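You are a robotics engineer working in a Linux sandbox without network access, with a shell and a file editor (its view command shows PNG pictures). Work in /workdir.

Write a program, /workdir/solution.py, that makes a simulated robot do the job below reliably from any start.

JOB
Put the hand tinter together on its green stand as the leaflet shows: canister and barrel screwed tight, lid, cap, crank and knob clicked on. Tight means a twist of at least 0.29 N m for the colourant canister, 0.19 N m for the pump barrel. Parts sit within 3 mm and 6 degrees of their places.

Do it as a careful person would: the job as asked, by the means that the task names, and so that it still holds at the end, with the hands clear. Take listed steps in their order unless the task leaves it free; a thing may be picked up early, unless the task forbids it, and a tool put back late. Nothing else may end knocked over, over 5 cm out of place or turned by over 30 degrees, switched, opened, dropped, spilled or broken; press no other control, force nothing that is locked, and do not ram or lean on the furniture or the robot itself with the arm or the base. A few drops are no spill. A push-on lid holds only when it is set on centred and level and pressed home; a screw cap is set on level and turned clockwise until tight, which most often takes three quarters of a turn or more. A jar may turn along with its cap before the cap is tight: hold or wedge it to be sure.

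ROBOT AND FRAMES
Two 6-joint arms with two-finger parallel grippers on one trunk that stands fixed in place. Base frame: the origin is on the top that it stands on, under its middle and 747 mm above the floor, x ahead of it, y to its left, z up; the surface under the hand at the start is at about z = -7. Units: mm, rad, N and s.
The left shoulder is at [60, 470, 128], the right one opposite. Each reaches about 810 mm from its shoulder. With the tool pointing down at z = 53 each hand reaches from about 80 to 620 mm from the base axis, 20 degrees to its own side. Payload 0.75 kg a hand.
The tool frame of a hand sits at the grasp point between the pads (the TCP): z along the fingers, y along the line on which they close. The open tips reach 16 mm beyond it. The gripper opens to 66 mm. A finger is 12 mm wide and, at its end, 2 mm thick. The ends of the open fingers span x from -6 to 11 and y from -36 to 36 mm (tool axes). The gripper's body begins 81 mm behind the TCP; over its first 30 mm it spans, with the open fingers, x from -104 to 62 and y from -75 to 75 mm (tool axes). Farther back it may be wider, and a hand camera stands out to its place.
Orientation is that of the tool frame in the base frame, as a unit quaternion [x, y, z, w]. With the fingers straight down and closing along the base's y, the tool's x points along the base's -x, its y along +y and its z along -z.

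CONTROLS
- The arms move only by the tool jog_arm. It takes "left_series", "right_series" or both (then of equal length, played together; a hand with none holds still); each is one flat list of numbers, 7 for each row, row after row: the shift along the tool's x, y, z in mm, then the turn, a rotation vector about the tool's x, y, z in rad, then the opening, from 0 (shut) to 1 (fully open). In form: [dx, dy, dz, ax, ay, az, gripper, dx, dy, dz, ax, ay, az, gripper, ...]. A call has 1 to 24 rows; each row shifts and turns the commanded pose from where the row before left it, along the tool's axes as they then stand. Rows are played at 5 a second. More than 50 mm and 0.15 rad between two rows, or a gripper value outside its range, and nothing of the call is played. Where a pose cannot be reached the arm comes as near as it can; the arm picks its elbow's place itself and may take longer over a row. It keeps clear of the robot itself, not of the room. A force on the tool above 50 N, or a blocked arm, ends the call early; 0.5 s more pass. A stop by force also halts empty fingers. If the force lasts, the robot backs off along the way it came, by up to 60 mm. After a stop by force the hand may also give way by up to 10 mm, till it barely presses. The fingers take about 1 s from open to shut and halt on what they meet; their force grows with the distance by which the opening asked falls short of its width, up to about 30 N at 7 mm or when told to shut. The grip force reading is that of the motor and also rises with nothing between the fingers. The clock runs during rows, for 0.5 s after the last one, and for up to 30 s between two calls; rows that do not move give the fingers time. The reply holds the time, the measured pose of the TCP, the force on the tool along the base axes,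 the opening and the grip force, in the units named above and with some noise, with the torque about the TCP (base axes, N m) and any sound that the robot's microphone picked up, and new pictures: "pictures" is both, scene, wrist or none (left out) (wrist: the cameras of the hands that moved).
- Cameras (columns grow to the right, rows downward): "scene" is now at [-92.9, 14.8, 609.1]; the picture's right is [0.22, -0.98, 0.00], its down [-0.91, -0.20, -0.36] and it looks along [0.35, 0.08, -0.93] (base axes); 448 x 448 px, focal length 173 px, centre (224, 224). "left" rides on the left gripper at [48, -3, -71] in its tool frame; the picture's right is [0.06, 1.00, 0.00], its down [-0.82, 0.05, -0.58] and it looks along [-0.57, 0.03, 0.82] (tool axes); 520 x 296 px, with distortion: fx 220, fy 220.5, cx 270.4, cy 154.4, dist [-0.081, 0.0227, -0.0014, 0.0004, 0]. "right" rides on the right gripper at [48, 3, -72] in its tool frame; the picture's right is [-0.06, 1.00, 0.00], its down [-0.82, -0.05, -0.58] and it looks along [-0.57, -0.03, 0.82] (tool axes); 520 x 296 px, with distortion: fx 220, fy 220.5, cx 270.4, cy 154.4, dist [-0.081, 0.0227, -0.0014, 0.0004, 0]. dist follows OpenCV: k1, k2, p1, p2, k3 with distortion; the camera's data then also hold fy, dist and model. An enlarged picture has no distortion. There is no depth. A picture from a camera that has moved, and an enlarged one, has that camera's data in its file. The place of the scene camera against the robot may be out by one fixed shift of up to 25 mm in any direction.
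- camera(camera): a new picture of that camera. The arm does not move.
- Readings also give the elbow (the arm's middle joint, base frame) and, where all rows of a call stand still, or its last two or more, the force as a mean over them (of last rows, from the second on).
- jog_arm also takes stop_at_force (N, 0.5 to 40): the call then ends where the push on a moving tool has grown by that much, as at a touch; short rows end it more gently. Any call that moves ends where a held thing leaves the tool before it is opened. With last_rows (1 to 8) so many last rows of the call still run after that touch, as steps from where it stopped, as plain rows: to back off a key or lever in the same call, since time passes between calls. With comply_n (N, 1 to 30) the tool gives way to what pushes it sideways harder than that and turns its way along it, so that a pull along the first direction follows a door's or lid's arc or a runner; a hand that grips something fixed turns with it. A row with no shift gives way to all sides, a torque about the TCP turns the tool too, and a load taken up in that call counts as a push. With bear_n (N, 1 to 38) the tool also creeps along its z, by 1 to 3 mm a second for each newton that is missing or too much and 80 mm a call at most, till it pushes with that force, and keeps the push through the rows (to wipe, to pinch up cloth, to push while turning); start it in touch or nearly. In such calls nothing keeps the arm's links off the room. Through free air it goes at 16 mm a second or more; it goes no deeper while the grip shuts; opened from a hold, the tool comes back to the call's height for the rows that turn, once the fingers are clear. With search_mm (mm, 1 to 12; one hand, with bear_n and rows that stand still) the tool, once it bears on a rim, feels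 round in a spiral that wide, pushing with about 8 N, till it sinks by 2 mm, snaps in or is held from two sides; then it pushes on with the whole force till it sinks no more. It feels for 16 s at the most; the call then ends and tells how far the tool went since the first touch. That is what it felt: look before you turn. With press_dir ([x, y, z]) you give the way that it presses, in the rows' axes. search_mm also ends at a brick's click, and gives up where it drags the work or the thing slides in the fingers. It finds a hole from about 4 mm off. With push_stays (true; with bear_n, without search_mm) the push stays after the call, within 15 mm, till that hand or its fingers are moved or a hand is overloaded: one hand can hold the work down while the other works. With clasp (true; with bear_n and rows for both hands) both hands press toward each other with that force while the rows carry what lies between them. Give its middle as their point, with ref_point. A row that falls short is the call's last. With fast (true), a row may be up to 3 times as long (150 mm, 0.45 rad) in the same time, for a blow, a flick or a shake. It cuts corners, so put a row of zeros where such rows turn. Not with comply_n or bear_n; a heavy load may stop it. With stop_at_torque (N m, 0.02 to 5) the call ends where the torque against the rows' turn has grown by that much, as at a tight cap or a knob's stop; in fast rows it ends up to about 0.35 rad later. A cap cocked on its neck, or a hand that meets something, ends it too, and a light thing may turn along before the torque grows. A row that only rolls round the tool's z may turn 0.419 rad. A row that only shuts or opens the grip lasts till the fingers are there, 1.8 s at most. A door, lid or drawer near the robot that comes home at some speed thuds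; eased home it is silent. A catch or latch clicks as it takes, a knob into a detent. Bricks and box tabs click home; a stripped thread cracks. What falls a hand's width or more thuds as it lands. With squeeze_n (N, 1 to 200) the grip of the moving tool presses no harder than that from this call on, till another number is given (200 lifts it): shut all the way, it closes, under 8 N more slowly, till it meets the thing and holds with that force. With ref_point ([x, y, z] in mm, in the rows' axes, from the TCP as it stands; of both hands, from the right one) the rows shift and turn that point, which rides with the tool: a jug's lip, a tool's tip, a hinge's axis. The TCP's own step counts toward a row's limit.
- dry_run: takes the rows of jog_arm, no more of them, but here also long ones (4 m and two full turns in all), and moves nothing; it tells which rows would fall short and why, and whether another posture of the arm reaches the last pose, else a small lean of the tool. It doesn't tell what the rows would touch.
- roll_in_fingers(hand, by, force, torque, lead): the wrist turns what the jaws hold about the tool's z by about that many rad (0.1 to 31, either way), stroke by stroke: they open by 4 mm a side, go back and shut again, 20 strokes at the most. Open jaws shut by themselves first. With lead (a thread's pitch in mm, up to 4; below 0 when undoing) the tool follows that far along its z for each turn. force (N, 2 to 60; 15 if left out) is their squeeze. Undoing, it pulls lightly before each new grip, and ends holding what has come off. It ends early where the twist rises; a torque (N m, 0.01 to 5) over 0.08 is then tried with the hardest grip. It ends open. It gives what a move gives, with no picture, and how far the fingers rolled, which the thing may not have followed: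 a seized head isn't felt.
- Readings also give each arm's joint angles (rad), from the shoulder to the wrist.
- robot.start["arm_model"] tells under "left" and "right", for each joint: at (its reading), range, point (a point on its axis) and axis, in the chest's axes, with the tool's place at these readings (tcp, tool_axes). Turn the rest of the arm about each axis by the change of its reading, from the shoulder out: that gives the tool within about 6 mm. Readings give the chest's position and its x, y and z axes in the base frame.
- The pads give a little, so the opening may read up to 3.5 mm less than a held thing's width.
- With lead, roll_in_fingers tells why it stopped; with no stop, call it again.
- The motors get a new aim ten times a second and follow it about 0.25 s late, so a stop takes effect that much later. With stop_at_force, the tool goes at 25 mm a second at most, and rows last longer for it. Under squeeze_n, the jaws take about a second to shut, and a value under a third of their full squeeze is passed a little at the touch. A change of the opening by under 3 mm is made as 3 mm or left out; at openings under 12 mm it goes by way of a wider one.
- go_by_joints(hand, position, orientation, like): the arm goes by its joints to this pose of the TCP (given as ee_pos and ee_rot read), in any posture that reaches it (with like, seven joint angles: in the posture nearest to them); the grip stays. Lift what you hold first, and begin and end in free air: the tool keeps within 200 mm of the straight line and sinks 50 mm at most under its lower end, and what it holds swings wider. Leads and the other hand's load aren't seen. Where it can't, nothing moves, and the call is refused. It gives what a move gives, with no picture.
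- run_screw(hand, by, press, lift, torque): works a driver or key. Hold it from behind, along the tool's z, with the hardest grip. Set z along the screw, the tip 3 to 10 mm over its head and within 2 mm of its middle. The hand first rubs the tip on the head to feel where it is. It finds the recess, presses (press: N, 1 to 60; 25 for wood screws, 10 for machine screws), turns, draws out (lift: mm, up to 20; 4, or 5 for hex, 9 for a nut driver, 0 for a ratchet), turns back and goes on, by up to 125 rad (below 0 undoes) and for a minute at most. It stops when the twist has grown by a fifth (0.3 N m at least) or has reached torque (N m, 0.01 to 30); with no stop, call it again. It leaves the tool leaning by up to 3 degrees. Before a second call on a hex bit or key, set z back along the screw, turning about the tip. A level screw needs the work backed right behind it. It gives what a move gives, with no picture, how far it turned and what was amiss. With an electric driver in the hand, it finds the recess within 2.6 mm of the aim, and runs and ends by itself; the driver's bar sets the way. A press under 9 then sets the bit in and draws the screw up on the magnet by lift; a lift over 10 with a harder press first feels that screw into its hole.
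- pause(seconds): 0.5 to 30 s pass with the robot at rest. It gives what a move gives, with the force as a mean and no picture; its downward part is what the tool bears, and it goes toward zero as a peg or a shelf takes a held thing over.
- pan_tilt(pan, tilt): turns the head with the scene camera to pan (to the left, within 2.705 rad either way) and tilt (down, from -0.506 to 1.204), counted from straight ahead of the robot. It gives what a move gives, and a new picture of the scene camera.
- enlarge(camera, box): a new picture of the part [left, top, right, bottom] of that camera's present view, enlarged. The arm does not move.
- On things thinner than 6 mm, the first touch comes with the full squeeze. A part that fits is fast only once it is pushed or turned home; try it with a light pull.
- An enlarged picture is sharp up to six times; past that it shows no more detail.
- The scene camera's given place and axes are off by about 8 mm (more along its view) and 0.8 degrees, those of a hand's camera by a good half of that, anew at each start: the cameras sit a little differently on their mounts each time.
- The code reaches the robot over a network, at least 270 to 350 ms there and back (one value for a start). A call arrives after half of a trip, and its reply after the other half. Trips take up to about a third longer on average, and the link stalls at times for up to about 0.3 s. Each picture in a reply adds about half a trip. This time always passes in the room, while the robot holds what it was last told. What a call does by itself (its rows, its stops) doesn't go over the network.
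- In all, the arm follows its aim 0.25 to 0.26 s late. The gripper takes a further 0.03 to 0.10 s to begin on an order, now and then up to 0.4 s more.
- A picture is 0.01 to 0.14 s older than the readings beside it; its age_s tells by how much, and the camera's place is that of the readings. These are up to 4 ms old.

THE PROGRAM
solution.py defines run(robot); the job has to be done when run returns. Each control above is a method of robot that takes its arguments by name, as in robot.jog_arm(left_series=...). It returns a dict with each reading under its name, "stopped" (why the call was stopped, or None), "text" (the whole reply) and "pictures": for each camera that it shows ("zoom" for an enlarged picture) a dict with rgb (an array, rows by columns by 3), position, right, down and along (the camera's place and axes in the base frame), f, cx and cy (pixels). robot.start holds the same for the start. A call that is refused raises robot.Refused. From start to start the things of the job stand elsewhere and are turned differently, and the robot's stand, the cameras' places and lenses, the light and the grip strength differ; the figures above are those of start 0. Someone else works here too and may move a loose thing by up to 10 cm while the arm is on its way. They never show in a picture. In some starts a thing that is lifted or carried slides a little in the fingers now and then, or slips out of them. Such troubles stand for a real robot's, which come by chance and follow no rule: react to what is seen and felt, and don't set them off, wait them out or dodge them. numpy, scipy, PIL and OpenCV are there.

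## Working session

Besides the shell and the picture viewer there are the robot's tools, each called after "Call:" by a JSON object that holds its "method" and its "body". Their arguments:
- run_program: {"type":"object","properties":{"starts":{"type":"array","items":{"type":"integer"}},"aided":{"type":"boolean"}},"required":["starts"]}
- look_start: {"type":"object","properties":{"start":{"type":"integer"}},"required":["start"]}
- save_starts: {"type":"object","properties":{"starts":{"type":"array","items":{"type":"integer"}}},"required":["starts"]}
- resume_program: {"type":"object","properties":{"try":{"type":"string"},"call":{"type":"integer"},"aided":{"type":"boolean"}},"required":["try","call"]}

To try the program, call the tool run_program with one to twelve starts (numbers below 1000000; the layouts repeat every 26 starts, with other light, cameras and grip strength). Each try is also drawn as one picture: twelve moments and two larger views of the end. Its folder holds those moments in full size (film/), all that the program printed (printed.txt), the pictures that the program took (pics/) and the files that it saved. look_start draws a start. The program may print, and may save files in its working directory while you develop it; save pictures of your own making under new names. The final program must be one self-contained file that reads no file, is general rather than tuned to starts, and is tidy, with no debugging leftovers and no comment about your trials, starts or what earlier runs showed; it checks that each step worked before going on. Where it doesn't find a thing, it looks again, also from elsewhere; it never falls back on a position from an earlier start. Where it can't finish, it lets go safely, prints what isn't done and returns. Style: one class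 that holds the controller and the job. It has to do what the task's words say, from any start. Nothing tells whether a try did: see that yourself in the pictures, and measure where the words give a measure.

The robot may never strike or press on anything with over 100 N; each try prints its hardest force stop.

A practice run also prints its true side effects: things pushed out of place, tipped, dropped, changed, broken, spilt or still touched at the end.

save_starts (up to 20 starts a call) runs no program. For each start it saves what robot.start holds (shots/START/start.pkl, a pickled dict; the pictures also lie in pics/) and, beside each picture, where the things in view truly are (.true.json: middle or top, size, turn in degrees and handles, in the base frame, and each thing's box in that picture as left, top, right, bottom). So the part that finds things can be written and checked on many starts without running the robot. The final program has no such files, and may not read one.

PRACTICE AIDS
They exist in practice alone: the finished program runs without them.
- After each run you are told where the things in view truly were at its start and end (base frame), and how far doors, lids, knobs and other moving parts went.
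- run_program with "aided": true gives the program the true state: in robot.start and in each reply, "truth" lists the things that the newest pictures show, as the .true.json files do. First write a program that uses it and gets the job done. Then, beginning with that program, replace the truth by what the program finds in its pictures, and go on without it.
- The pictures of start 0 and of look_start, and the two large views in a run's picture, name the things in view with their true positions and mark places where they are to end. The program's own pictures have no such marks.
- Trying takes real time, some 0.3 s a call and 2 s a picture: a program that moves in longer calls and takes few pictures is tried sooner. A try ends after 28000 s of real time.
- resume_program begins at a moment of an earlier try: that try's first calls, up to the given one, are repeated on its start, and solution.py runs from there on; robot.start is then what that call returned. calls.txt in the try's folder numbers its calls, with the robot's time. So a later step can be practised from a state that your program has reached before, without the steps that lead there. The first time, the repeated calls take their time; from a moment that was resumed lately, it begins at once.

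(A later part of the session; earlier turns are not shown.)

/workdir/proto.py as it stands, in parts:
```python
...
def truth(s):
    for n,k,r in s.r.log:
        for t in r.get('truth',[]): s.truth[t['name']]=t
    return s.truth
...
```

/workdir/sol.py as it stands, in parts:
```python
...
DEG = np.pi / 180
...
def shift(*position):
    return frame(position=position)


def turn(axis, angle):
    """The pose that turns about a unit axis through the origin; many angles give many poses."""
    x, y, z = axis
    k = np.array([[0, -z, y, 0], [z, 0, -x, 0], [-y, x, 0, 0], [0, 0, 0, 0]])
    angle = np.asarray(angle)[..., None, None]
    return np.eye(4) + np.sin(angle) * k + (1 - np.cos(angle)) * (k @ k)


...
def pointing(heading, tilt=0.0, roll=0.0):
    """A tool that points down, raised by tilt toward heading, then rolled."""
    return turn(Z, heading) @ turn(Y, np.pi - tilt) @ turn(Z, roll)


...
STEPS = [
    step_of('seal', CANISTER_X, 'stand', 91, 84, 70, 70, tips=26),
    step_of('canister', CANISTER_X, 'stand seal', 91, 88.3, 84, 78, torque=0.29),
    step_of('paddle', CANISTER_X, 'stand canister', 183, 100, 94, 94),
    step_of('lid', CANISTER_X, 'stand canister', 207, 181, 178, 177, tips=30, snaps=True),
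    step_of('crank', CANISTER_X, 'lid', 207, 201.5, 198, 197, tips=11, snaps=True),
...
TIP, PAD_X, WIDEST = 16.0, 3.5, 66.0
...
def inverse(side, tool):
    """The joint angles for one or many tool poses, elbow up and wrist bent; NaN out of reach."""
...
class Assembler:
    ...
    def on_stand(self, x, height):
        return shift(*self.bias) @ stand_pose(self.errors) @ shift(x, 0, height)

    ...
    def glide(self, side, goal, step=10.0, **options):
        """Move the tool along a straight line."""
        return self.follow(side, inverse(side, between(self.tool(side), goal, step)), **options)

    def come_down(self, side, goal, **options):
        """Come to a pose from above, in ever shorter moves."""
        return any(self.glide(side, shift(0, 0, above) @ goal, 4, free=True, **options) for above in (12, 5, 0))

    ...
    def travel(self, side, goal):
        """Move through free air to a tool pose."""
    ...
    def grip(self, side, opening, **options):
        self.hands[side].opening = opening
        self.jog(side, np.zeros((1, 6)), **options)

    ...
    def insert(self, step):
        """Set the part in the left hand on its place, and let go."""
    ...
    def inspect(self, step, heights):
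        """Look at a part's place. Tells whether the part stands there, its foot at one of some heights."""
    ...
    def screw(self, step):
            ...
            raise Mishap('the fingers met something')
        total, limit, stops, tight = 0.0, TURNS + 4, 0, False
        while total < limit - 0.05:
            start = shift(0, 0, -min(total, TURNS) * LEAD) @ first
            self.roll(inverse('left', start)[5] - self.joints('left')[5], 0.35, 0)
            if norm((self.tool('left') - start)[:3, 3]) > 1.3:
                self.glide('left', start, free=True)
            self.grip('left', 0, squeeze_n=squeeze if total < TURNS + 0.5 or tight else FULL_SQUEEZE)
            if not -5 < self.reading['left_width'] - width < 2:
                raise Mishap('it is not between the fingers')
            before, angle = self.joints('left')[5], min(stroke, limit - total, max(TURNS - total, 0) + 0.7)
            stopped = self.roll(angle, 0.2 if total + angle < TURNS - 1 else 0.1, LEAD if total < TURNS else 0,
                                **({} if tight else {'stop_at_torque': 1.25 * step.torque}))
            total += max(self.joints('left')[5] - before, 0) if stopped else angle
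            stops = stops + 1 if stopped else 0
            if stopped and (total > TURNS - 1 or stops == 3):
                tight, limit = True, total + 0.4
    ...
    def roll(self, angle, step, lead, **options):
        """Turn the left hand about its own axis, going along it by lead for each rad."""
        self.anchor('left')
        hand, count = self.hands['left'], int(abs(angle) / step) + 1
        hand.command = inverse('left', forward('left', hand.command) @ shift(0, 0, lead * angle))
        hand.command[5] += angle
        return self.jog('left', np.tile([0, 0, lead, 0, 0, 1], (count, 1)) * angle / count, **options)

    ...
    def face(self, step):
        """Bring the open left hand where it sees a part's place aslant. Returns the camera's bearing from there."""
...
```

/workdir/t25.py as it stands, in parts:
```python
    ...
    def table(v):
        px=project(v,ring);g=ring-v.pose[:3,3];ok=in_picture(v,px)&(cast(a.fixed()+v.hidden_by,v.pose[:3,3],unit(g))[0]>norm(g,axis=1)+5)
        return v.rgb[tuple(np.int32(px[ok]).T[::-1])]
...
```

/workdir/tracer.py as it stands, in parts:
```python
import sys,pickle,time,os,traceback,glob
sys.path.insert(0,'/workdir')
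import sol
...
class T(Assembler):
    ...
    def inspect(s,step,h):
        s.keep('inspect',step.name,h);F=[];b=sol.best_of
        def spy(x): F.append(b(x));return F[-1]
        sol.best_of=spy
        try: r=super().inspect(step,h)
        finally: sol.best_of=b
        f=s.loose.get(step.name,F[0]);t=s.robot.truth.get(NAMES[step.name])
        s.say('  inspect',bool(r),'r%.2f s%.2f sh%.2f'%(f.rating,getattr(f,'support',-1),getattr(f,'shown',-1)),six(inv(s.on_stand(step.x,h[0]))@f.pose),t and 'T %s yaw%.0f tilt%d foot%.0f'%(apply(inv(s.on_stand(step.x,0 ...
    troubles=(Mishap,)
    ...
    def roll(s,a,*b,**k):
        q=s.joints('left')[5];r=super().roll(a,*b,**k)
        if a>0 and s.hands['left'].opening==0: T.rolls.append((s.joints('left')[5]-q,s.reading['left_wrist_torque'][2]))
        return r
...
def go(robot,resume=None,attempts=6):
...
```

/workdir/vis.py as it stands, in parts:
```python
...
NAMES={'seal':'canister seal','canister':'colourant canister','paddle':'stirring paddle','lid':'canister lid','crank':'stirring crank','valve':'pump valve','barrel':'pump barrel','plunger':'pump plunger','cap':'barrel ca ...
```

```bash
cd /workdir && cp sol.py good_061.py && cat > solution.py <<'E'
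import sys; sys.path.insert(0,'/workdir')
import tracer,sol
from tracer import *
def report(a,tag):
    st=STEPS[4];a.face(st);a.inspect(st,(st.home,));a.loose.pop('crank',None);tr=a.robot.truth
    print('EXP',tag,[(n,round((tr[NAMES[n]]['yaw']-a.errors[33]/DEG+180)%360-180),round(tr[NAMES[n]]['foot_top_z'][0]-a.table.height,1)) for n in('paddle','crank','lid')])
def twist_it(a,angle):
    st=STEPS[4];crank=a.mounted.pop('crank');yaw=a.robot.truth[NAMES['crank']]['yaw']*DEG-a.errors[33]
    tools=np.array([a.on_stand(st.x,st.home+7+TIP)@turn(Z,yaw+k)@pointing(0)@shift(-PAD_X,0,0) for k in(0,np.pi)])
    tool=tools[np.argmin(abs(inverse('left',tools)[:,5]))]
    a.mounted['crank']=crank;a.grip('left',34);a.travel('left',shift(0,0,45)@tool);a.come_down('left',tool);a.grip('left',0,squeeze_n=200)
    a.roll(angle,.05,0);print('EXP torque',a.reading['left_wrist_torque'],a.reading['left_width']);a.grip('left',34);a.glide('left',shift(0,0,45)@a.tool('left'))
base=T.run
def run2(a):
    base(a)
    if 'crank' in a.mounted:
        report(a,'before');twist_it(a,.3);report(a,'+17 cw');twist_it(a,-.3);report(a,'back')
T.run=run2
def run(robot):
    del sol.STEPS[5:]
    tracer.go(robot,attempts=8)
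E
```

```text
(no output)
```

Call:
{"method": "run_program", "body": {"starts": [5001,5006,5011], "aided": true}}

```text
start 5001: the program ran to its end; ended at 834 s after 448 calls; force stops 0; side effects: none; picture: runs/062_start5001/film.png
truly, at the start (base frame, mm): canister seal middle [367.0, 266.0, -5.0], turned 7.0 degrees; stirring paddle middle [352.0, -5.0, 52.0], turned -92.0 degrees; pump valve middle [404.0, 202.0, 3.0], turned 74.0 degrees; pump plunger middle [350.0, -70.0, 48.0], turned -92.0 degrees; dose collar middle [76.0, -70.0, -2.0], turned -143.0 degrees; colourant canister middle [107.0, 180.0, 19.0], turned 91.0 degrees; canister lid middle [142.0, 308.0, 0.0], turned -145.0 degrees; stirring crank middle [348.0, 159.0, 0.0], turned -154.0 degrees; pump barrel middle [438.0, -118.0, 8.0], turned 105.0 degrees; barrel cap middle [257.0, -195.0, 0.0], turned 94.0 degrees; plunger knob middle [422.0, 47.0, 4.0], turned -147.0 degrees; leaflet middle [622.0, 65.0, 124.0], turned -91.0 degrees; teal t-shirt middle [359.0, -401.0, 23.0], its own corners (two of the hem, then the upper outer ends) [[279.0, -404.0, -7.0], [352.0, -397.0, -8.0], [405.0, -501.0, -8.0], [306.0, -323.0, -8.0]], the middle of its top edge [442.0, -426.0, -4.0], 20% lying open
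truly, at the end (base frame, mm): canister seal middle [257.0, 192.0, 65.0], turned -17.0 degrees; stirring paddle middle [257.0, 192.0, 143.0], turned -89.0 degrees; pump valve middle [404.0, 202.0, 3.0], turned 74.0 degrees; pump plunger middle [350.0, -70.0, 48.0], turned -92.0 degrees; dose collar middle [76.0, -70.0, -2.0], turned -143.0 degrees; colourant canister middle [257.0, 193.0, 122.0], turned 51.0 degrees; canister lid middle [257.0, 193.0, 177.0], turned -87.0 degrees; stirring crank middle [256.0, 177.0, 202.0], turned -93.0 degrees; pump barrel middle [438.0, -118.0, 8.0], turned 105.0 degrees; barrel cap middle [257.0, -195.0, 0.0], turned 94.0 degrees; plunger knob middle [422.0, 47.0, 4.0], turned -147.0 degrees; teal t-shirt middle [359.0, -401.0, 23.0], its own corners (two of the hem, then the upper outer ends) [[279.0, -404.0, -7.0], [352.0, -397.0, -8.0], [405.0, -501.0, -8.0], [306.0, -323.0, -8.0]], the middle of its top edge [442.0, -426.0, -4.0], 20% lying open; leaflet middle [588.0, -617.0, 124.0], turned -92.0 degrees
todo 0

start 5006: the program ran to its end; ended at 1019 s after 599 calls; force stops 0; side effects: none; picture: runs/062_start5006/film.png
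truly, at the start (base frame, mm): canister seal middle [150.0, 107.0, 4.0], turned 53.0 degrees; stirring paddle middle [374.0, -19.0, 60.0], turned -90.0 degrees; pump valve middle [297.0, -160.0, 12.0], turned -171.0 degrees; pump plunger middle [374.0, -84.0, 57.0], turned -90.0 degrees; dose collar middle [95.0, 229.0, 7.0], turned 36.0 degrees; colourant canister middle [294.0, 395.0, 28.0], turned 12.0 degrees; canister lid middle [470.0, 414.0, 8.0], turned 92.0 degrees; stirring crank middle [158.0, 225.0, 8.0], turned -156.0 degrees; pump barrel middle [136.0, -112.0, 17.0], turned -77.0 degrees; barrel cap middle [289.0, -86.0, 8.0], turned -159.0 degrees; plunger knob middle [228.0, 19.0, 13.0], turned 71.0 degrees; teal t-shirt middle [394.0, -414.0, 31.0], its own corners (two of the hem, then the upper outer ends) [[315.0, -420.0, 1.0], [387.0, -410.0, 1.0], [443.0, -513.0, 1.0], [338.0, -338.0, 1.0]], the middle of its top edge [477.0, -436.0, 5.0], 20% lying open; leaflet middle [558.0, 82.0, 132.0], turned -79.0 degrees; leaflet middle [630.0, -623.0, 132.0], turned -90.0 degrees
truly, at the end (base frame, mm): stirring paddle middle [273.0, 176.0, 151.0], turned -90.0 degrees; pump valve middle [297.0, -160.0, 12.0], turned -171.0 degrees; pump plunger middle [374.0, -84.0, 57.0], turned -90.0 degrees; dose collar middle [95.0, 229.0, 7.0], turned 36.0 degrees; colourant canister middle [273.0, 176.0, 130.0], turned 44.0 degrees; canister lid middle [273.0, 176.0, 186.0], turned 77.0 degrees; stirring crank middle [272.0, 160.0, 210.0], turned -91.0 degrees; pump barrel middle [136.0, -112.0, 17.0], turned -77.0 degrees; barrel cap middle [289.0, -86.0, 8.0], turned -159.0 degrees; plunger knob middle [228.0, 19.0, 13.0], turned 71.0 degrees; leaflet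 middle [558.0, 82.0, 132.0], turned -79.0 degrees; teal t-shirt middle [394.0, -414.0, 31.0], its own corners (two of the hem, then the upper outer ends) [[315.0, -420.0, 1.0], [387.0, -410.0, 1.0], [443.0, -513.0, 1.0], [338.0, -338.0, 1.0]], the middle of its top edge [477.0, -436.0, 5.0], 20% lying open
todo 0

start 5011: the program ran to its end; ended at 895 s after 484 calls; force stops 0; side effects: none; picture: runs/062_start5011/film.png
truly, at the start (base frame, mm): canister seal middle [145.0, 281.0, 3.0], turned 20.0 degrees; stirring paddle middle [374.0, 21.0, 60.0], turned -86.0 degrees; pump valve middle [254.0, -105.0, 11.0], turned -108.0 degrees; pump plunger middle [378.0, -44.0, 56.0], turned -86.0 degrees; dose collar middle [316.0, -87.0, 6.0], turned -88.0 degrees; colourant canister middle [418.0, 145.0, 27.0], turned -87.0 degrees; canister lid middle [382.0, 446.0, 8.0], turned -177.0 degrees; stirring crank middle [210.0, 324.0, 8.0], turned 68.0 degrees; pump barrel middle [470.0, -74.0, 16.0], turned -109.0 degrees; barrel cap middle [120.0, -85.0, 8.0], turned -163.0 degrees; plunger knob middle [149.0, -183.0, 12.0], turned 85.0 degrees; teal t-shirt middle [416.0, -373.0, 31.0], its own corners (two of the hem, then the upper outer ends) [[337.0, -382.0, 0.0], [409.0, -369.0, 0.0], [471.0, -468.0, 0.0], [357.0, -299.0, 0.0]], the middle of its top edge [501.0, -390.0, 4.0], 20% lying open; leaflet middle [631.0, 173.0, 132.0], turned -92.0 degrees
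truly, at the end (base frame, mm): stirring paddle middle [262.0, 209.0, 150.0], turned -85.0 degrees; pump valve middle [254.0, -105.0, 11.0], turned -108.0 degrees; pump plunger middle [378.0, -44.0, 56.0], turned -86.0 degrees; dose collar middle [316.0, -87.0, 6.0], turned -88.0 degrees; colourant canister middle [262.0, 210.0, 130.0], turned -104.0 degrees; canister lid middle [262.0, 210.0, 185.0], turned 177.0 degrees; stirring crank middle [263.0, 194.0, 209.0], turned -86.0 degrees; pump barrel middle [470.0, -74.0, 16.0], turned -109.0 degrees; barrel cap middle [120.0, -85.0, 8.0], turned -163.0 degrees; plunger knob middle [149.0, -183.0, 12.0], turned 85.0 degrees; teal t-shirt middle [416.0, -373.0, 31.0], its own corners (two of the hem, then the upper outer ends) [[337.0, -382.0, 0.0], [409.0, -369.0, 0.0], [471.0, -468.0, 0.0], [357.0, -299.0, 0.0]], the middle of its top edge [501.0, -390.0, 4.0], 20% lying open; leaflet middle [631.0, 173.0, 132.0], turned -92.0 degrees
todo 0
```

```bash
cd /workdir && grep -h EXP runs/062*/trace.txt; grep -E '^[a-zA-Z]' runs/062*/trace.txt | head -60; cat solution.py
```

```text
EXP before [('paddle', 1, np.float64(98.3)), ('crank', -4, np.float64(200.3)), ('lid', 4, np.float64(180.3))]
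EXP torque [0.19, 0.16, 0.06] 20.9
EXP +17 cw [('paddle', -15, np.float64(98.3)), ('crank', -19, np.float64(200.3)), ('lid', 4, np.float64(180.3))]
EXP torque [-0.17, -0.15, -0.08] 20.9
EXP back [('paddle', 2, np.float64(98.3)), ('crank', -2, np.float64(200.3)), ('lid', 4, np.float64(180.3))]
EXP before [('paddle', 1, np.float64(95.5)), ('crank', -1, np.float64(197.5)), ('lid', 167, np.float64(178.5))]
EXP torque [0.12, 0.13, 0.07] 20.9
EXP +17 cw [('paddle', -16, np.float64(95.5)), ('crank', -18, np.float64(197.5)), ('lid', 167, np.float64(178.5))]
EXP torque [0.1, -0.04, -0.08] 20.9
EXP back [('paddle', 0, np.float64(94.5)), ('crank', -1, np.float64(196.5)), ('lid', 167, np.float64(178.5))]
EXP before [('paddle', 2, np.float64(96.2)), ('crank', 0, np.float64(198.2)), ('lid', -96, np.float64(178.2))]
EXP torque [0.01, 0.08, 0.08] 20.9
EXP +17 cw [('paddle', -15, np.float64(96.2)), ('crank', -16, np.float64(198.2)), ('lid', -96, np.float64(178.2))]
EXP torque [-0.06, 0.13, -0.05] 20.9
EXP back [('paddle', 2, np.float64(96.2)), ('crank', 1, np.float64(198.2)), ('lid', -96, np.float64(178.2))]
runs/062_start5001/trace.txt:seal: it does not sit on its place
runs/062_start5001/trace.txt:EXP before [('paddle', 1, np.float64(98.3)), ('crank', -4, np.float64(200.3)), ('lid', 4, np.float64(180.3))]
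runs/062_start5001/trace.txt:EXP torque [0.19, 0.16, 0.06] 20.9
runs/062_start5001/trace.txt:EXP +17 cw [('paddle', -15, np.float64(98.3)), ('crank', -19, np.float64(200.3)), ('lid', 4, np.float64(180.3))]
runs/062_start5001/trace.txt:EXP torque [-0.17, -0.15, -0.08] 20.9
runs/062_start5001/trace.txt:EXP back [('paddle', 2, np.float64(98.3)), ('crank', -2, np.float64(200.3)), ('lid', 4, np.float64(180.3))]
runs/062_start5006/trace.txt:seal: it slipped out of the fingers
runs/062_start5006/trace.txt:paddle: it does not sit on its place
runs/062_start5006/trace.txt:crank: its place stays unsure
runs/062_start5006/trace.txt:EXP before [('paddle', 1, np.float64(95.5)), ('crank', -1, np.float64(197.5)), ('lid', 167, np.float64(178.5))]
runs/062_start5006/trace.txt:EXP torque [0.12, 0.13, 0.07] 20.9
runs/062_start5006/trace.txt:EXP +17 cw [('paddle', -16, np.float64(95.5)), ('crank', -18, np.float64(197.5)), ('lid', 167, np.float64(178.5))]
runs/062_start5006/trace.txt:EXP torque [0.1, -0.04, -0.08] 20.9
runs/062_start5006/trace.txt:EXP back [('paddle', 0, np.float64(94.5)), ('crank', -1, np.float64(196.5)), ('lid', 167, np.float64(178.5))]
runs/062_start5011/trace.txt:canister: it does not get tight
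runs/062_start5011/trace.txt:crank: it slipped out of the fingers
runs/062_start5011/trace.txt:EXP before [('paddle', 2, np.float64(96.2)), ('crank', 0, np.float64(198.2)), ('lid', -96, np.float64(178.2))]
runs/062_start5011/trace.txt:EXP torque [0.01, 0.08, 0.08] 20.9
runs/062_start5011/trace.txt:EXP +17 cw [('paddle', -15, np.float64(96.2)), ('crank', -16, np.float64(198.2)), ('lid', -96, np.float64(178.2))]
runs/062_start5011/trace.txt:EXP torque [-0.06, 0.13, -0.05] 20.9
runs/062_start5011/trace.txt:EXP back [('paddle', 2, np.float64(96.2)), ('crank', 1, np.float64(198.2)), ('lid', -96, np.float64(178.2))]
import sys; sys.path.insert(0,'/workdir')
import tracer,sol
from tracer import *
def report(a,tag):
    st=STEPS[4];a.face(st);a.inspect(st,(st.home,));a.loose.pop('crank',None);tr=a.robot.truth
    print('EXP',tag,[(n,round((tr[NAMES[n]]['yaw']-a.errors[33]/DEG+180)%360-180),round(tr[NAMES[n]]['foot_top_z'][0]-a.table.height,1)) for n in('paddle','crank','lid')])
def twist_it(a,angle):
    st=STEPS[4];crank=a.mounted.pop('crank');yaw=a.robot.truth[NAMES['crank']]['yaw']*DEG-a.errors[33]
    tools=np.array([a.on_stand(st.x,st.home+7+TIP)@turn(Z,yaw+k)@pointing(0)@shift(-PAD_X,0,0) for k in(0,np.pi)])
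    tool=tools[np.argmin(abs(inverse('left',tools)[:,5]))]
    a.mounted['crank']=crank;a.grip('left',34);a.travel('left',shift(0,0,45)@tool);a.come_down('left',tool);a.grip('left',0,squeeze_n=200)
    a.roll(angle,.05,0);print('EXP torque',a.reading['left_wrist_torque'],a.reading['left_width']);a.grip('left',34);a.glide('left',shift(0,0,45)@a.tool('left'))
base=T.run
def run2(a):
    base(a)
    if 'crank' in a.mounted:
        report(a,'before');twist_it(a,.3);report(a,'+17 cw');twist_it(a,-.3);report(a,'back')
T.run=run2
def run(robot):
    del sol.STEPS[5:]
    tracer.go(robot,attempts=8)
```

```bash
cd /workdir && cat parts/h_job.py
```

```text
    # ------------------------------------------------------------ choosing a grasp

    def ease(self, side, name, pose, rise, aside=0.0):
        """How well each grasp of a part at a pose can be come to, and left upward by rise.

        The open fingers stand aside by a share of their play.
        """
        grasps = grasps_of(name)
        tools = pose @ grasps.tools
        tools[:, :, 3] += tools[:, :, 1] * (aside * (grasps.opening - grasps.width) / 2)[:, None]
        index = np.flatnonzero((tools[:, 2, 2] < -0.3) & (abs(tools[:, 2, 1]) < 0.55))
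        tools = tools[index]
        q = inverse(side, np.array([tools, tools @ shift(0, 0, -20), tools @ shift(0, 0, -NEAR),
                                    shift(0, 0, min(rise / 2, 25)) @ tools, shift(0, 0, rise) @ tools]))
        score, others = np.full(len(index), -np.inf), self.obstacles(name) + self.limits
        for opening in np.unique(grasps.opening):
            some = np.flatnonzero(self.reaches(side, q).all(0) & (grasps.opening[index] == opening))
            balls = arm_balls(side, q[:, some], hand_balls(opening))
            above, slim = balls[..., 2] - balls[..., 3] - self.table.height, balls[..., 3] < 11
            high = np.where(slim, above - min(self.sunk(name, pose), 0) > 1.2, above > 4).all((0, 2))
            some, balls = some[high], balls[:, high]
            if len(some):
                slim = balls[0, 0, :, 3] < 11
                tips = clearance(balls[:, :, slim], others, 8).min(0)
                rest = clearance(balls[:, :, ~slim], others, 16).min(0)
                trunk = clearance(placed(tools[some], hand_balls(opening)), self.trunk, 50)
                score[some] = np.where((tips > 1) & (rest > 1),
                                       1.5 * (tips - 8) + 0.8 * (rest - 16) - (50 - trunk) ** 3 / 1500, -np.inf)
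        score -= awkwardness(q).max(0) + 8 * abs(tools[:, 2, 1]) + 6 * abs(aside)
        for bad, near, cost in self.bad_grasps:
            score[(norm((tools - bad)[:, :3, 3], axis=1) < near) & (angle_between(tools, bad) < near * DEG)] -= cost
        good = score > -np.inf
        return Record(side=side, pose=pose, rise=rise, index=index[good], tools=tools[good], score=score[good], q=q[0, good])

    def sunk(self, name, pose):
        """The height of a part's lowest point over the table; below zero by the error of measurement."""
        return apply(pose, corners_of(SHAPES[name]))[:, 2].min() - self.table.height

    def carry(self, name, here, there):
        """The best way to take a part from one pose to another in one grip."""
        grasps = grasps_of(name)
        if not len(here.index) or not len(there.index):
            return Record(score=-np.inf)
        start = here.score - grasps.cost[here.index] - 1.5 * np.sqrt(abs(here.q - self.joints(here.side)).max(1))
        total = start[:, None] + there.score - 0.5 * abs(here.q[:, None] - there.q).max(2)
        total[grasps.key[here.index, None] != grasps.key[there.index]] = -np.inf
        i, j = np.unravel_index(total.argmax(), total.shape)
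        first, second = here.index[i], there.index[j]
        return Record(score=total[i, j], name=name, side=here.side, rise=here.rise, goal=there.pose, direct=False,
                      tool=here.tools[i], grasp=grasps.tools[second], width=grasps.width[first],
                      opening=grasps.opening[first])

    def plan(self, step, favoured, aside):
        """How to move a part next: to its place, or to a spot where it can be gripped better."""
        name, pose = step.name, self.loose[step.name].pose
        entry = self.on_stand(step.x, step.entry)[:3, 3] - pose[:3, 3]
        rise = max(45, entry[2] + 12) if norm(entry[:2]) < 30 else 45
        home = self.ease('left', name, self.on_stand(step.x, step.rest), step.entry - step.rest + HOVER)
        here = [self.ease('left', name, pose, rise, aside)]
        best = self.carry(name, here[0], home)
        best.direct = True
        best.score += 10 * (favoured == 'left')
        if best.score < -20 or favoured == 'right':
            here = [h for h in (*here, self.ease('right', name, pose, rise, aside)) if len(h.index)]
            for spot in self.free_spots(name) if here else []:
                for (stage, onward), h in product(self.stages(name, spot, home), here):
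                    option = self.carry(name, h, stage if h.side == 'left' else self.ease('right', name, stage.pose, 45))
                    option.score += onward / 2 - 6 - 3 * (stage.pose[2, 2] < 0.9) + 10 * (h.side == favoured)
                    best = max(best, option, key=lambda o: o.score)
        return best

    def stages(self, name, spot, home):
        """The ways to set a part down on a spot, each with how well it gets home from there."""
        stages = [self.ease('left', name, shift(*spot) @ rest, 45) for rest in set_downs(name)]
        onward = [max(self.carry(name, stage, home).score, -150) for stage in stages]
        regrips = np.array([[self.carry(name, first, second).score - 15 for second in stages] for first in stages])
        for _ in range(2):
            onward = np.maximum(onward, (regrips + onward).max(1))
        return list(zip(stages, onward))

    def allowed_plan(self, step, favoured):
        """The best plan that the robot allows, if any. In a tight spot one finger may have to hug the part."""
        for _ in range(10):
            plans = [self.plan(step, favoured, 0.0)]
            if plans[0].score < -30:
                plans += [self.plan(step, favoured, aside) for aside in (-0.8, 0.8)]
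            plan = max(plans, key=lambda other: other.score)
            if plan.score == -np.inf:
                break
            if all(self.allows(plan.side, plan.tool @ shift(0, 0, -back)) for back in (0, NEAR)):
                return plan
            self.bad_grasps += [(plan.tool, 10, np.inf), (plan.tool, 25, 5)]
        return None

    def free_spots(self, name):
        """A few open places on the table, between the part and the stand."""
        points = np.array([(x, y, self.table.height) for x in range(120, 480, 30) for y in range(-150, 480, 30)])
        room = np.minimum(gap_to(self.obstacles(name), points + 10 * Z, 110), [inset(self.table, p) - 30 for p in points])
        merit = room - 0.08 * norm(points - self.last_seen[name], axis=1)
        merit[room < size_of(SHAPES[name]) / 2 + 5] = -np.inf
        chosen = []
        while len(chosen) < 5 and merit.max() > -np.inf:
            chosen.append(points[merit.argmax()])
            merit[norm(points - chosen[-1], axis=1) < 100] = -np.inf
        return chosen

    # ------------------------------------------------------------ handling

    def reach_for(self, step):
        """Bring a hand before a part, looking at it on the way, and return the plan that still holds."""
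        name, looked, hopeless = step.name, None, 0
        for count in range(9):
            if name not in self.loose:
                self.search(name)
                looked = None
            plan = self.allowed_plan(step, looked)
            if plan:
                side, before, far = plan.side, plan.tool @ shift(0, 0, -NEAR), plan.tool @ shift(0, 0, -FAR)
                left = untwist(inv(self.tool(side)) @ before)
                if looked == side and norm(left[:3]) < 12 + 2 * count and norm(left[3:]) < 0.3:
                    return plan
                self.bad_grasps.append((plan.tool, 30, 8))
                self.call_on(side)
                if self.hands[side].opening != plan.opening:
                    self.grip(side, plan.opening)
                self.travel(side, far if looked != side and self.room(side, inverse(side, far[None]))[0] > 10 else before)
            else:
                hopeless += 1
                side = hopeless < 3 and self.peek(self.loose[name].place[None], np.ones(1))[0]
                if not side:
                    self.false_places.append((name, self.loose.pop(name).place, 0.15))
                    raise Mishap('no hand can get at it')
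            expected = self.loose[name].place
            self.look_over(side, name, looked == side)
            if plan and name in self.loose and norm(self.loose[name].place - expected) < 30:
                self.bad_grasps.pop()
            looked = side
        raise Mishap('its place stays unsure')

    def take(self, plan):
        side, hand = plan.side, self.hands[plan.side]
        if hand.opening != plan.opening:
            self.grip(side, plan.opening)
        self.bad_grasps.append((plan.tool, 25, 5))
        self.reach_in(side, plan.tool)
        self.grip(side, 0, squeeze_n=SOFT_SQUEEZE if plan.name in SOFT else FULL_SQUEEZE)
        place = self.loose.pop(plan.name).place
        if not (-9.5 if plan.name in SOFT else -5) < self.reading[side + '_width'] - plan.width < 2:
            self.false_places.append((plan.name, place, 0.08))
            raise Mishap('the grip missed')
        off = inv(self.tool(side)) @ plan.tool
        pose, site = off @ inv(plan.grasp), apply(off, PADS)
        pose = nudged(pose, site, np.r_[-site[1] * Y, pose[1, 2] * np.cross(Y, pose[:3, 2])])  # the pads square it up
        hand.load = Record(name=plan.name, solids=SHAPES[plan.name], width=plan.width, opening=plan.opening, pose=pose)
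        if self.glide(side, shift(0, 0, plan.rise) @ self.tool(side), 5, stop_at_force=BUMP + 5):
            raise Mishap('it is caught')
        self.bad_grasps.pop()

    def reach_in(self, side, tool):
        """Bring the open fingers round something, moving along them."""
        for back, allowed in ((32, 25), (18, 25), (10, 6), (4, 6), (0, 1.7)):
            goal = tool @ shift(0, 0, -back)
            stopped = self.glide(side, goal, 4, free=back > 15, stop_at_force=BUMP)
            if not stopped and norm((self.tool(side) - goal)[:3, 3]) > allowed:
                stopped = self.glide(side, goal, stop_at_force=BUMP)
            if stopped or norm((self.tool(side) - goal)[:3, 3]) > max(allowed, 6):
                raise Mishap('the fingers met something')

    def check_load(self, side, view):
        """Measure how the part lies between the fingers: it may have slid or swung."""
        load, tool = self.hands[side].load, self.tool(side)
        kind, local = KINDS[load.name], Record(**vars(view))
        local.pose, local.hidden_by = inv(tool) @ view.pose, [body(view.shot.fingers, np.eye(4))]
        others = [body(b.solids, inv(tool) @ b.pose) for b in self.mounted.values()]
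        squash = 1 - (self.reading[side + '_width'] + 0.8) / load.width if load.name in SOFT else 0
        solids = moved(load.solids, frame(np.eye(3) - squash * np.outer(load.pose[1, :3], load.pose[1, :3])))

        def fit_from(pose):
            fit = refine(local, body(solids, pose), others, [1.8, 0.8, 1.8, 0.02, 0.05, 0.04], 3.5)
            change = fit.pose @ inv(load.pose)
            surprise = np.hypot(norm(apply(change, PADS) - PADS) / 3, angle_between(fit.pose, load.pose) / (4 * DEG))
            fit.rating = (fit.support + fit.all_round) / 2 / kind.usual - 0.06 * np.log(1 + surprise ** 2)
            return fit

        slides = [s for s in (-16, -11, -7, -3, 0, 3, 7, 12, 17) if abs(s - 4) < max(9, size_of(solids) / 5)]
        starts = [nudged(load.pose, PADS, np.r_[-slide * tool[2, :3] * (1, 0, 1), swing * DEG * Y])
                  for slide, swing in product(slides, (0, -4, 4, -10, 10, -20, 20))]
        fit = max(map(fit_from, starts), key=lambda other: other.rating)
        if not kind.is_round:
            fit = max(fit, *map(fit_from, fit.pose @ turn(Z, np.arange(-20, 21, 4) * DEG)), key=lambda other: other.rating)
        if fit.rating < 0.5 or self.reading[side + '_width'] < 0.75 * load.width:
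            raise Mishap('it does not lie well between the fingers')
        load.pose = fit.pose
        return fit

    def lower(self, side, pose, caught, rocks=0):
        """Lower the load to a pose, or until it bears on something. Returns the height of its foot.

        The joints are springs, so the length of a step bounds its push. Below caught it may push harder.
        """
        load, stalls = self.hands[side].load, 0
        reached = self.foot_height(side)
        while reached > pose[2, 3] and stalls < (4 if pose[2, 3] + 7 < reached < caught else 2) and not self.clicked:
            if rocks > 0 and stalls < 2:
                self.rock(side, 3 + 1.5 * stalls)
            else:
                self.glide(side, shift(0, 0, reached - pose[2, 3] - 4 - stalls) @ pose @ inv(load.pose), 2.5)
            before, reached = reached, self.foot_height(side)
            stalls, rocks = (stalls + 1, rocks) if before - reached < 1.1 else (0, rocks - 1)
        return reached

    def let_go(self, side, level=None):
        hand = self.hands[side]
        self.relax(side)
        load, hand.load = hand.load, None
        pose = self.tool(side) @ load.pose
        self.note(load.name, Record(solids=load.solids, pose=pose, level=level, rating=0.0,
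                                    place=apply(pose, middle_of(load.solids))))
        self.grip(side, load.opening)
        self.withdraw(side)

    def set_down(self, side, pose):
        """Put the load on the table."""
        load = self.hands[side].load
        self.travel(side, shift(0, 0, 35) @ pose @ inv(load.pose))
        self.check_load(side, self.look(side, apply(self.tool(side) @ load.pose, middle_of(load.solids)), 60))
        self.come_down(side, shift(0, 0, 7) @ pose @ inv(load.pose))
        self.lower(side, shift(0, 0, -2) @ pose, -np.inf)
        self.let_go(side, self.table.height)

    def fetch(self, step):
        """Get a part into the left hand, held so that it can go to its place."""
        for _ in range(5):
            plan = self.reach_for(step)
            self.take(plan)
            if plan.direct:
                return
            self.set_down(plan.side, plan.goal)
        raise Mishap('no good grip was found')

    # ------------------------------------------------------------ assembling

    def check_base(self, step, view, others):
        """Measure where what a part goes on lies, as this posture of the arm sees it."""
        stand = stand_pose(self.errors)
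        solids = [s for name in step.on for s in moved(self.mounted[name].solids, inv(stand) @ self.mounted[name].pose)]
        others = others + [b for name, b in self.mounted.items() if name not in step.on]
        fit = refine(view, body(solids, stand), others, [2, 2, 1.5, 0.002, 0.002, 0.002], 3)
        self.bias = (fit.pose @ shift(step.x, 0, step.rest) - stand @ shift(step.x, 0, step.rest))[:3, 3]
        if fit.support < 0.4:
            self.bias = np.zeros(3)
        return fit

    def insert(self, step):
        """Set the part in the left hand on its place, and let go."""
        load = self.hands['left'].load
        for _ in range(3):
            self.travel('left', self.on_stand(step.x, step.entry + HOVER) @ inv(load.pose))
            view = self.look_at_column(step, step.entry + HOVER)
< truncated lines 260-313 >
...and_balls(self.hands['left'].load.opening)
        if not self.reaches('left', q).all() or clearance(arm_balls('left', q, balls), self.obstacles()).min() < -2:
            raise Mishap('it has moved too far between the fingers')

    def look_at_column(self, step, foot):
        low, high = min(foot, step.entry) - 30, max(foot, min(step.entry, step.caught + 30)) + step.height
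        low = min(low, step.rest) if step.entry - step.rest < 50 else low
        return self.look_at('left', apply(self.on_stand(step.x, 0), turned('', (36, low), (36, high)).corners))

    def inspect(self, step, heights):
        """Look at a part's place. Tells whether the part stands there, its foot at one of some heights."""
        kind, view = KINDS[step.name], self.look_at_column(step, heights[0])
        self.check_base(step, view, [body(kind.solids, self.on_stand(step.x, heights[0]))])
        place, others = self.on_stand(step.x, 0), [b for name, b in self.mounted.items() if name != step.name]
        known = [inv(place) @ self.loose[step.name].pose] if step.name in self.loose else []
        known = [pose for pose in known if norm(pose[:2, 3]) < 40]

        def fit_from(pose, spread):
            spreads = [spread, spread, 1 + spread, spread / 35, spread / 35, 0.15]
            fit = refine(view, body(kind.solids, place @ pose), others, spreads, 3.5 if pose[2, 2] > 0.95 else 7)
            fit = rated(view, kind, fit, others)
            if spread == 1:
                fit.rating = fit.all_round / kind.usual * ramp(fit.shown, 0.2, 0.45)
            return fit

        fit = best_of(fit_from(shift(0, 0, foot), 1) for foot in heights)
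        rivals = [fit_from(shift(0, 0, foot), 1) for foot in np.arange(max(heights) + 5, step.entry + 3, 4)]
        if fit.rating < 0.85:
            rivals += [fit_from(pose, 5) for pose in known + misplacements(step)]
            rivals += [fit_from(turn(Z, way * DEG) @ shift(0, 0, heights[0]), 1)
                       for way in range(15, 0 if kind.is_round else 360, 15)]
        fit = max(fit, *rivals, key=lambda other: other.rating + 0.12 * (other is fit))
        offset = inv(place) @ fit.pose
        ray = unit((offset - inv(place) @ view.pose)[:3, 3])  # along it, the fit is least sure
        offset[:3, 3] -= ray * np.clip(offset[:2, 3] @ ray[:2] / (ray[:2] @ ray[:2] + 0.1), -4, 4)
        lean, heading = np.arccos(min(offset[2, 2], 1)), 0 if kind.is_round else np.arctan2(offset[1, 0], offset[0, 0])
        heading = np.arctan(np.tan(heading)) if step.name == 'paddle' else heading
        aligned = abs(heading) < 3 * DEG
        stands = norm(offset[:2, 3]) < 3 and offset[2, 3] < max(heights) + 3.5 and lean < 8 * DEG and aligned
        if fit.rating > 0.62:
            fit.level = None
            fit.stuck = norm(offset[:2, 3]) < 4.5 and offset[2, 3] < step.caught + 2 and aligned
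            self.note(step.name, fit)
        elif known:
            del self.loose[step.name]
        return fit.rating > 0.62 and stands

    def confirm(self, step, *heights):
        """Inspect a part from where the hand is, and if that leaves a doubt, from elsewhere too."""
        top, tool = self.on_stand(step.x, step.rest + step.height), self.tool('left')
        steepness = unit((tool @ self.mount('left') - top)[:3, 3])[2]
        if steepness < 0.975 and norm((tool - top)[:2, 3]) < 90 and self.inspect(step, heights):
            if steepness < 0.9 or self.loose[step.name].rating > 0.95:
                return True
        for _ in range(2):
            bearing = self.face(step)
            if self.inspect(step, heights):
                return True
            self.bad_bearings.append(bearing)
            if step.name in self.loose:
                break
        return False

    def free_sector(self, step, tool, opening):
        """The widest angle that the upright hand can roll through round a part, and the pose where that begins."""
        q = np.tile(inverse('left', tool), (59, 1))
        q[:, 5] = np.linspace(-2.9, 2.9, 59) + self.offsets('left')[5]
        tools = forward('left', q)
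        room = np.min([self.room('left', inverse('left', shift(0, 0, height) @ tools), opening, step.name)
                       for height in (step.home - step.rest, 0, 25)], 0)
        runs = [list(run) for free, run in groupby(range(len(room)), lambda i: room[i] > 2) if free]
        run = max(runs, key=len, default=[])
        if len(run) < 3:
            raise Mishap('there is no room to turn it')
        return 0.1 * (len(run) - 1), tools[run[0]]

    def screw(self, step):
        """Turn a part clockwise, stroke by stroke, until the twist shows that it is tight.

        The wrist springs back from such a stop, so last strokes follow in which the pads slip.
        """
        width, height, squeeze = SCREW_GRIPS[step.name]
        opening, clear = min(WIDEST, width + 12), step.height - height + 25
        stroke, first = self.free_sector(step, self.on_stand(step.x, step.rest + height + TIP) @ pointing(0), opening)
        self.grip('left', opening)
        self.travel('left', shift(0, 0, clear) @ first)
        if self.come_down('left', first, stop_at_force=BUMP):
            raise Mishap('the fingers met something')
        total, limit, stops, tight = 0.0, TURNS + 4, 0, False
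        while total < limit - 0.05:
            start = shift(0, 0, -min(total, TURNS) * LEAD) @ first
            self.roll(inverse('left', start)[5] - self.joints('left')[5], 0.35, 0)
            if norm((self.tool('left') - start)[:3, 3]) > 1.3:
                self.glide('left', start, free=True)
            self.grip('left', 0, squeeze_n=squeeze if total < TURNS + 0.5 or tight else FULL_SQUEEZE)
            if not -5 < self.reading['left_width'] - width < 2:
                raise Mishap('it is not between the fingers')
            before, angle = self.joints('left')[5], min(stroke, limit - total, max(TURNS - total, 0) + 0.7)
            stopped = self.roll(angle, 0.2 if total + angle < TURNS - 1 else 0.1, LEAD if total < TURNS else 0,
                                **({} if tight else {'stop_at_torque': 1.25 * step.torque}))
            total += max(self.joints('left')[5] - before, 0) if stopped else angle
            stops = stops + 1 if stopped else 0
            if stopped and (total > TURNS - 1 or stops == 3):
                tight, limit = True, total + 0.4
                self.tight |= total > TURNS - 1
            self.grip('left', opening)
        self.glide('left', shift(0, 0, clear + 10) @ self.tool('left'))
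        return tight

    def roll(self, angle, step, lead, **options):
        """Turn the left hand about its own axis, going along it by lead for each rad."""
        self.anchor('left')
        hand, count = self.hands['left'], int(abs(angle) / step) + 1
        hand.command = inverse('left', forward('left', hand.command) @ shift(0, 0, lead * angle))
        hand.command[5] += angle
        return self.jog('left', np.tile([0, 0, lead, 0, 0, 1], (count, 1)) * angle / count, **options)

    def press(self, step, pose):
        """Press a part home with the fingertips, until it clicks if it is to. A stiff rod is held by its end."""
        stiff = step.name in STIFF
        height = corners_of([s for s in SHAPES[step.name] if abs(s.middle[0]) < 1])[:, 2].max() - 7 * stiff
        top, home = apply(pose, height * Z), self.on_stand(step.x, step.home + height)[:3, 3]
        tool = self.pressing_pose(step, top, home, pose[:3, 2])
        self.grip('left', step.tips)
        self.travel('left', shift(0, 0, 36) @ tool)
        if self.come_down('left', shift(0, 0, 5) @ tool, stop_at_force=BUMP):
            raise Mishap('the fingers met something')
        self.take_aim('left', (PAD_X, 0, TIP), top, True)
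        self.rock('left', 5)
        if stiff:
            self.grip('left', 0, squeeze_n=FULL_SQUEEZE)
        goal = shift(*home - top) @ tool
        forces = [15, 25, 33, 38] if step.snaps else list(range(10, 39, 4 if stiff else 8))
        while forces and self.tool('left')[2, 3] > goal[2, 3] + (-6 if step.snaps or stiff else 0.5):
            before = self.tool('left')[2, 3]
            self.bear('left', forces[0], 7, goal)
            if before - self.tool('left')[2, 3] < 6 and forces.pop(0) >= step.firmly and self.clicked:
                break
        if stiff:
            self.relax('left')
            self.grip('left', step.tips)
        self.glide('left', shift(0, 0, 40) @ self.tool('left'), 8)
        return self.clicked or not step.snaps

    def pressing_pose(self, step, top, home, axis):
        """The upright hand with its tips on a point, turned so that they would level a cocked part."""
        tools = shift(*top) @ pointing(self.random.uniform(0, 2 * np.pi, 60)) @ shift(-PAD_X, 0, -TIP)
        q = inverse('left', np.array([shift(*way) @ tools for way in (home - top, 0 * Z, 30 * Z)]))
        room = clearance(arm_balls('left', np.nan_to_num(q), hand_balls(step.tips)[hand_balls(0)[:, 3] > 2]),
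                         self.obstacles(step.name), 12).min(0)
        merit = room + 50 * abs(tools[:, :3, 1] @ axis) - awkwardness(q[0]) - abs(q[0] - self.joints('left')).max(1)
        merit[~(self.reaches('left', q).all(0) & (room > 0))] = -np.inf
        if merit.max() == -np.inf:
            raise Mishap('there is no room to press it')
        return tools[merit.argmax()]

    @contextmanager
    def avoiding(self, thing):
        self.furniture.append(thing)
        try:
            yield
        finally:
            self.furniture.pop()

    def face(self, step):
        """Bring the open left hand where it sees a part's place aslant. Returns the camera's bearing from there."""
        self.call_on('left')
        self.grip('left', WIDEST)
        target = self.on_stand(step.x, step.rest + step.height / 2)[:3, 3]
        column = turned('', (30, DECK), (30, min(step.entry, step.caught + 60) + step.height))
        with self.avoiding(body([column], self.on_stand(step.x, 0))):
            options = self.vantages('left', target, (150 + step.height / 2, 200 + step.height / 2), 12)
            options = self.random.permutation(options)[:60]
            if not len(options):
                raise Mishap('its place cannot be looked at')
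            part = body(SHAPES[step.name], self.on_stand(step.x, step.rest))
            others = [b for name, b in self.mounted.items() if name != step.name]
            cameras = [Record(pose=tool @ self.mount('left'), hidden_by=[], **vars(HAND_LENS))
                       for tool in forward('left', options)]
            bearings = unit(np.array([camera.pose[:3, 3] for camera in cameras]) - target)
            cost = 8 * abs(bearings[:, 2] - 0.6) - [5 * outline(camera, part, others).shown for camera in cameras]
            cost += awkwardness(options) + abs(options - self.joints('left')).max(1) / 2
            cost += sum(2 * ramp(bearings @ bad, 0.75, 1) for bad in self.bad_bearings)
            self.travel('left', forward('left', options[cost.argmin()]))
        return bearings[cost.argmin()]

    def recover(self):
        """After a mishap: put down what is still held, and draw the hands clear."""
        for side, hand in self.hands.items():
            if hand.load and self.clicked:
                self.let_go(side)
            elif hand.load:
                self.put_away(side)
            elif norm(self.tool(side)[:3, 3] - PARKED[side][:3, 3]) > 60:
                if hand.opening == 0:
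                    self.grip(side, min(WIDEST, self.reading[side + '_width'] + 12))
                self.withdraw(side)

    def put_away(self, side):
        """Lay the load on a free spot of the table, as it is held, feeling for the table."""
        load, tool = self.hands[side].load, self.tool(side)
        try:
            self.withdraw(side)
            self.last_seen[load.name] = tool[:3, 3]
            below = apply(frame(tool[:3, :3]) @ load.pose, corners_of(load.solids))[:, 2].min()
            goals = np.array([shift(*spot + (30 - below) * Z) @ turn(Z, angle) @ frame(tool[:3, :3])
                              for spot in self.free_spots(load.name) for angle in (0, 0.7, -0.7, 1.5, -1.5)])
            room = self.room(side, inverse(side, goals.reshape(-1, 4, 4)))
            if len(room) and room.max() > 5:
                self.travel(side, goals[room.argmax()])
                self.lower(side, shift(0, 0, -45) @ self.tool(side) @ load.pose, -np.inf)
        finally:
            if self.hands[side].load:
                self.let_go(side, self.table.height)

    def fit_part(self, step):
        """One attempt at a step of the leaflet.

        A part that was pressed in vain is lifted and set on again; one that has clicked or got tight never is.
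        """
        fast = self.clicked or self.tight
        seated = fast or (self.brought and self.confirm(step, step.rest, step.home) and not self.in_vain)
        self.in_vain = False
        if not seated:
            self.fetch(step)
            self.brought = True
            self.insert(step)
            seated = self.clicked or self.confirm(step, step.rest)
        if not seated and not (step.tips and getattr(self.loose.get(step.name), 'stuck', False)):
            raise Mishap('it does not sit on its place')
        if step.torque and not self.screw(step):
            raise Mishap('it does not get tight')
        if not seated or step.firmly or (step.snaps and not self.clicked):
            self.in_vain = not self.press(step, self.on_stand(step.x, step.rest) if seated else self.loose[step.name].pose)
            if self.in_vain:
                raise Mishap('it does not click')
        if not (fast or self.clicked or (seated and step.home == step.rest) or self.confirm(step, step.home)):
            raise Mishap('it is not home')
        self.loose.pop(step.name, None)
        self.mounted[step.name] = body(SHAPES[step.name], stand_pose(self.errors) @ shift(step.x, 0, step.home))

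    def try_step(self, step):
        self.clicked = self.tight = self.brought = self.in_vain = False
        self.bad_grasps, self.bad_bearings = [], []
        for attempt in range(ATTEMPTS):
            try:
                if attempt:
                    self.recover()
                self.fit_part(step)
                return
            except self.troubles as trouble:
                print(f'{step.name}: {trouble}')
        raise Mishap(f'the {step.name} could not be fitted')

    def run(self):
        try:
            self.get_ready()
            for step in STEPS:
                self.try_step(step)
        except self.troubles as trouble:
            print(f'Giving up: {trouble}. Not done: {", ".join(self.to_do())}.')
        for finish in (self.recover, lambda: self.park('left'), lambda: self.park('right')):
            try:
                finish()
            except self.troubles as trouble:
                print(f'While clearing the hands: {trouble}')


def run(robot):
    Assembler(robot).run()
```

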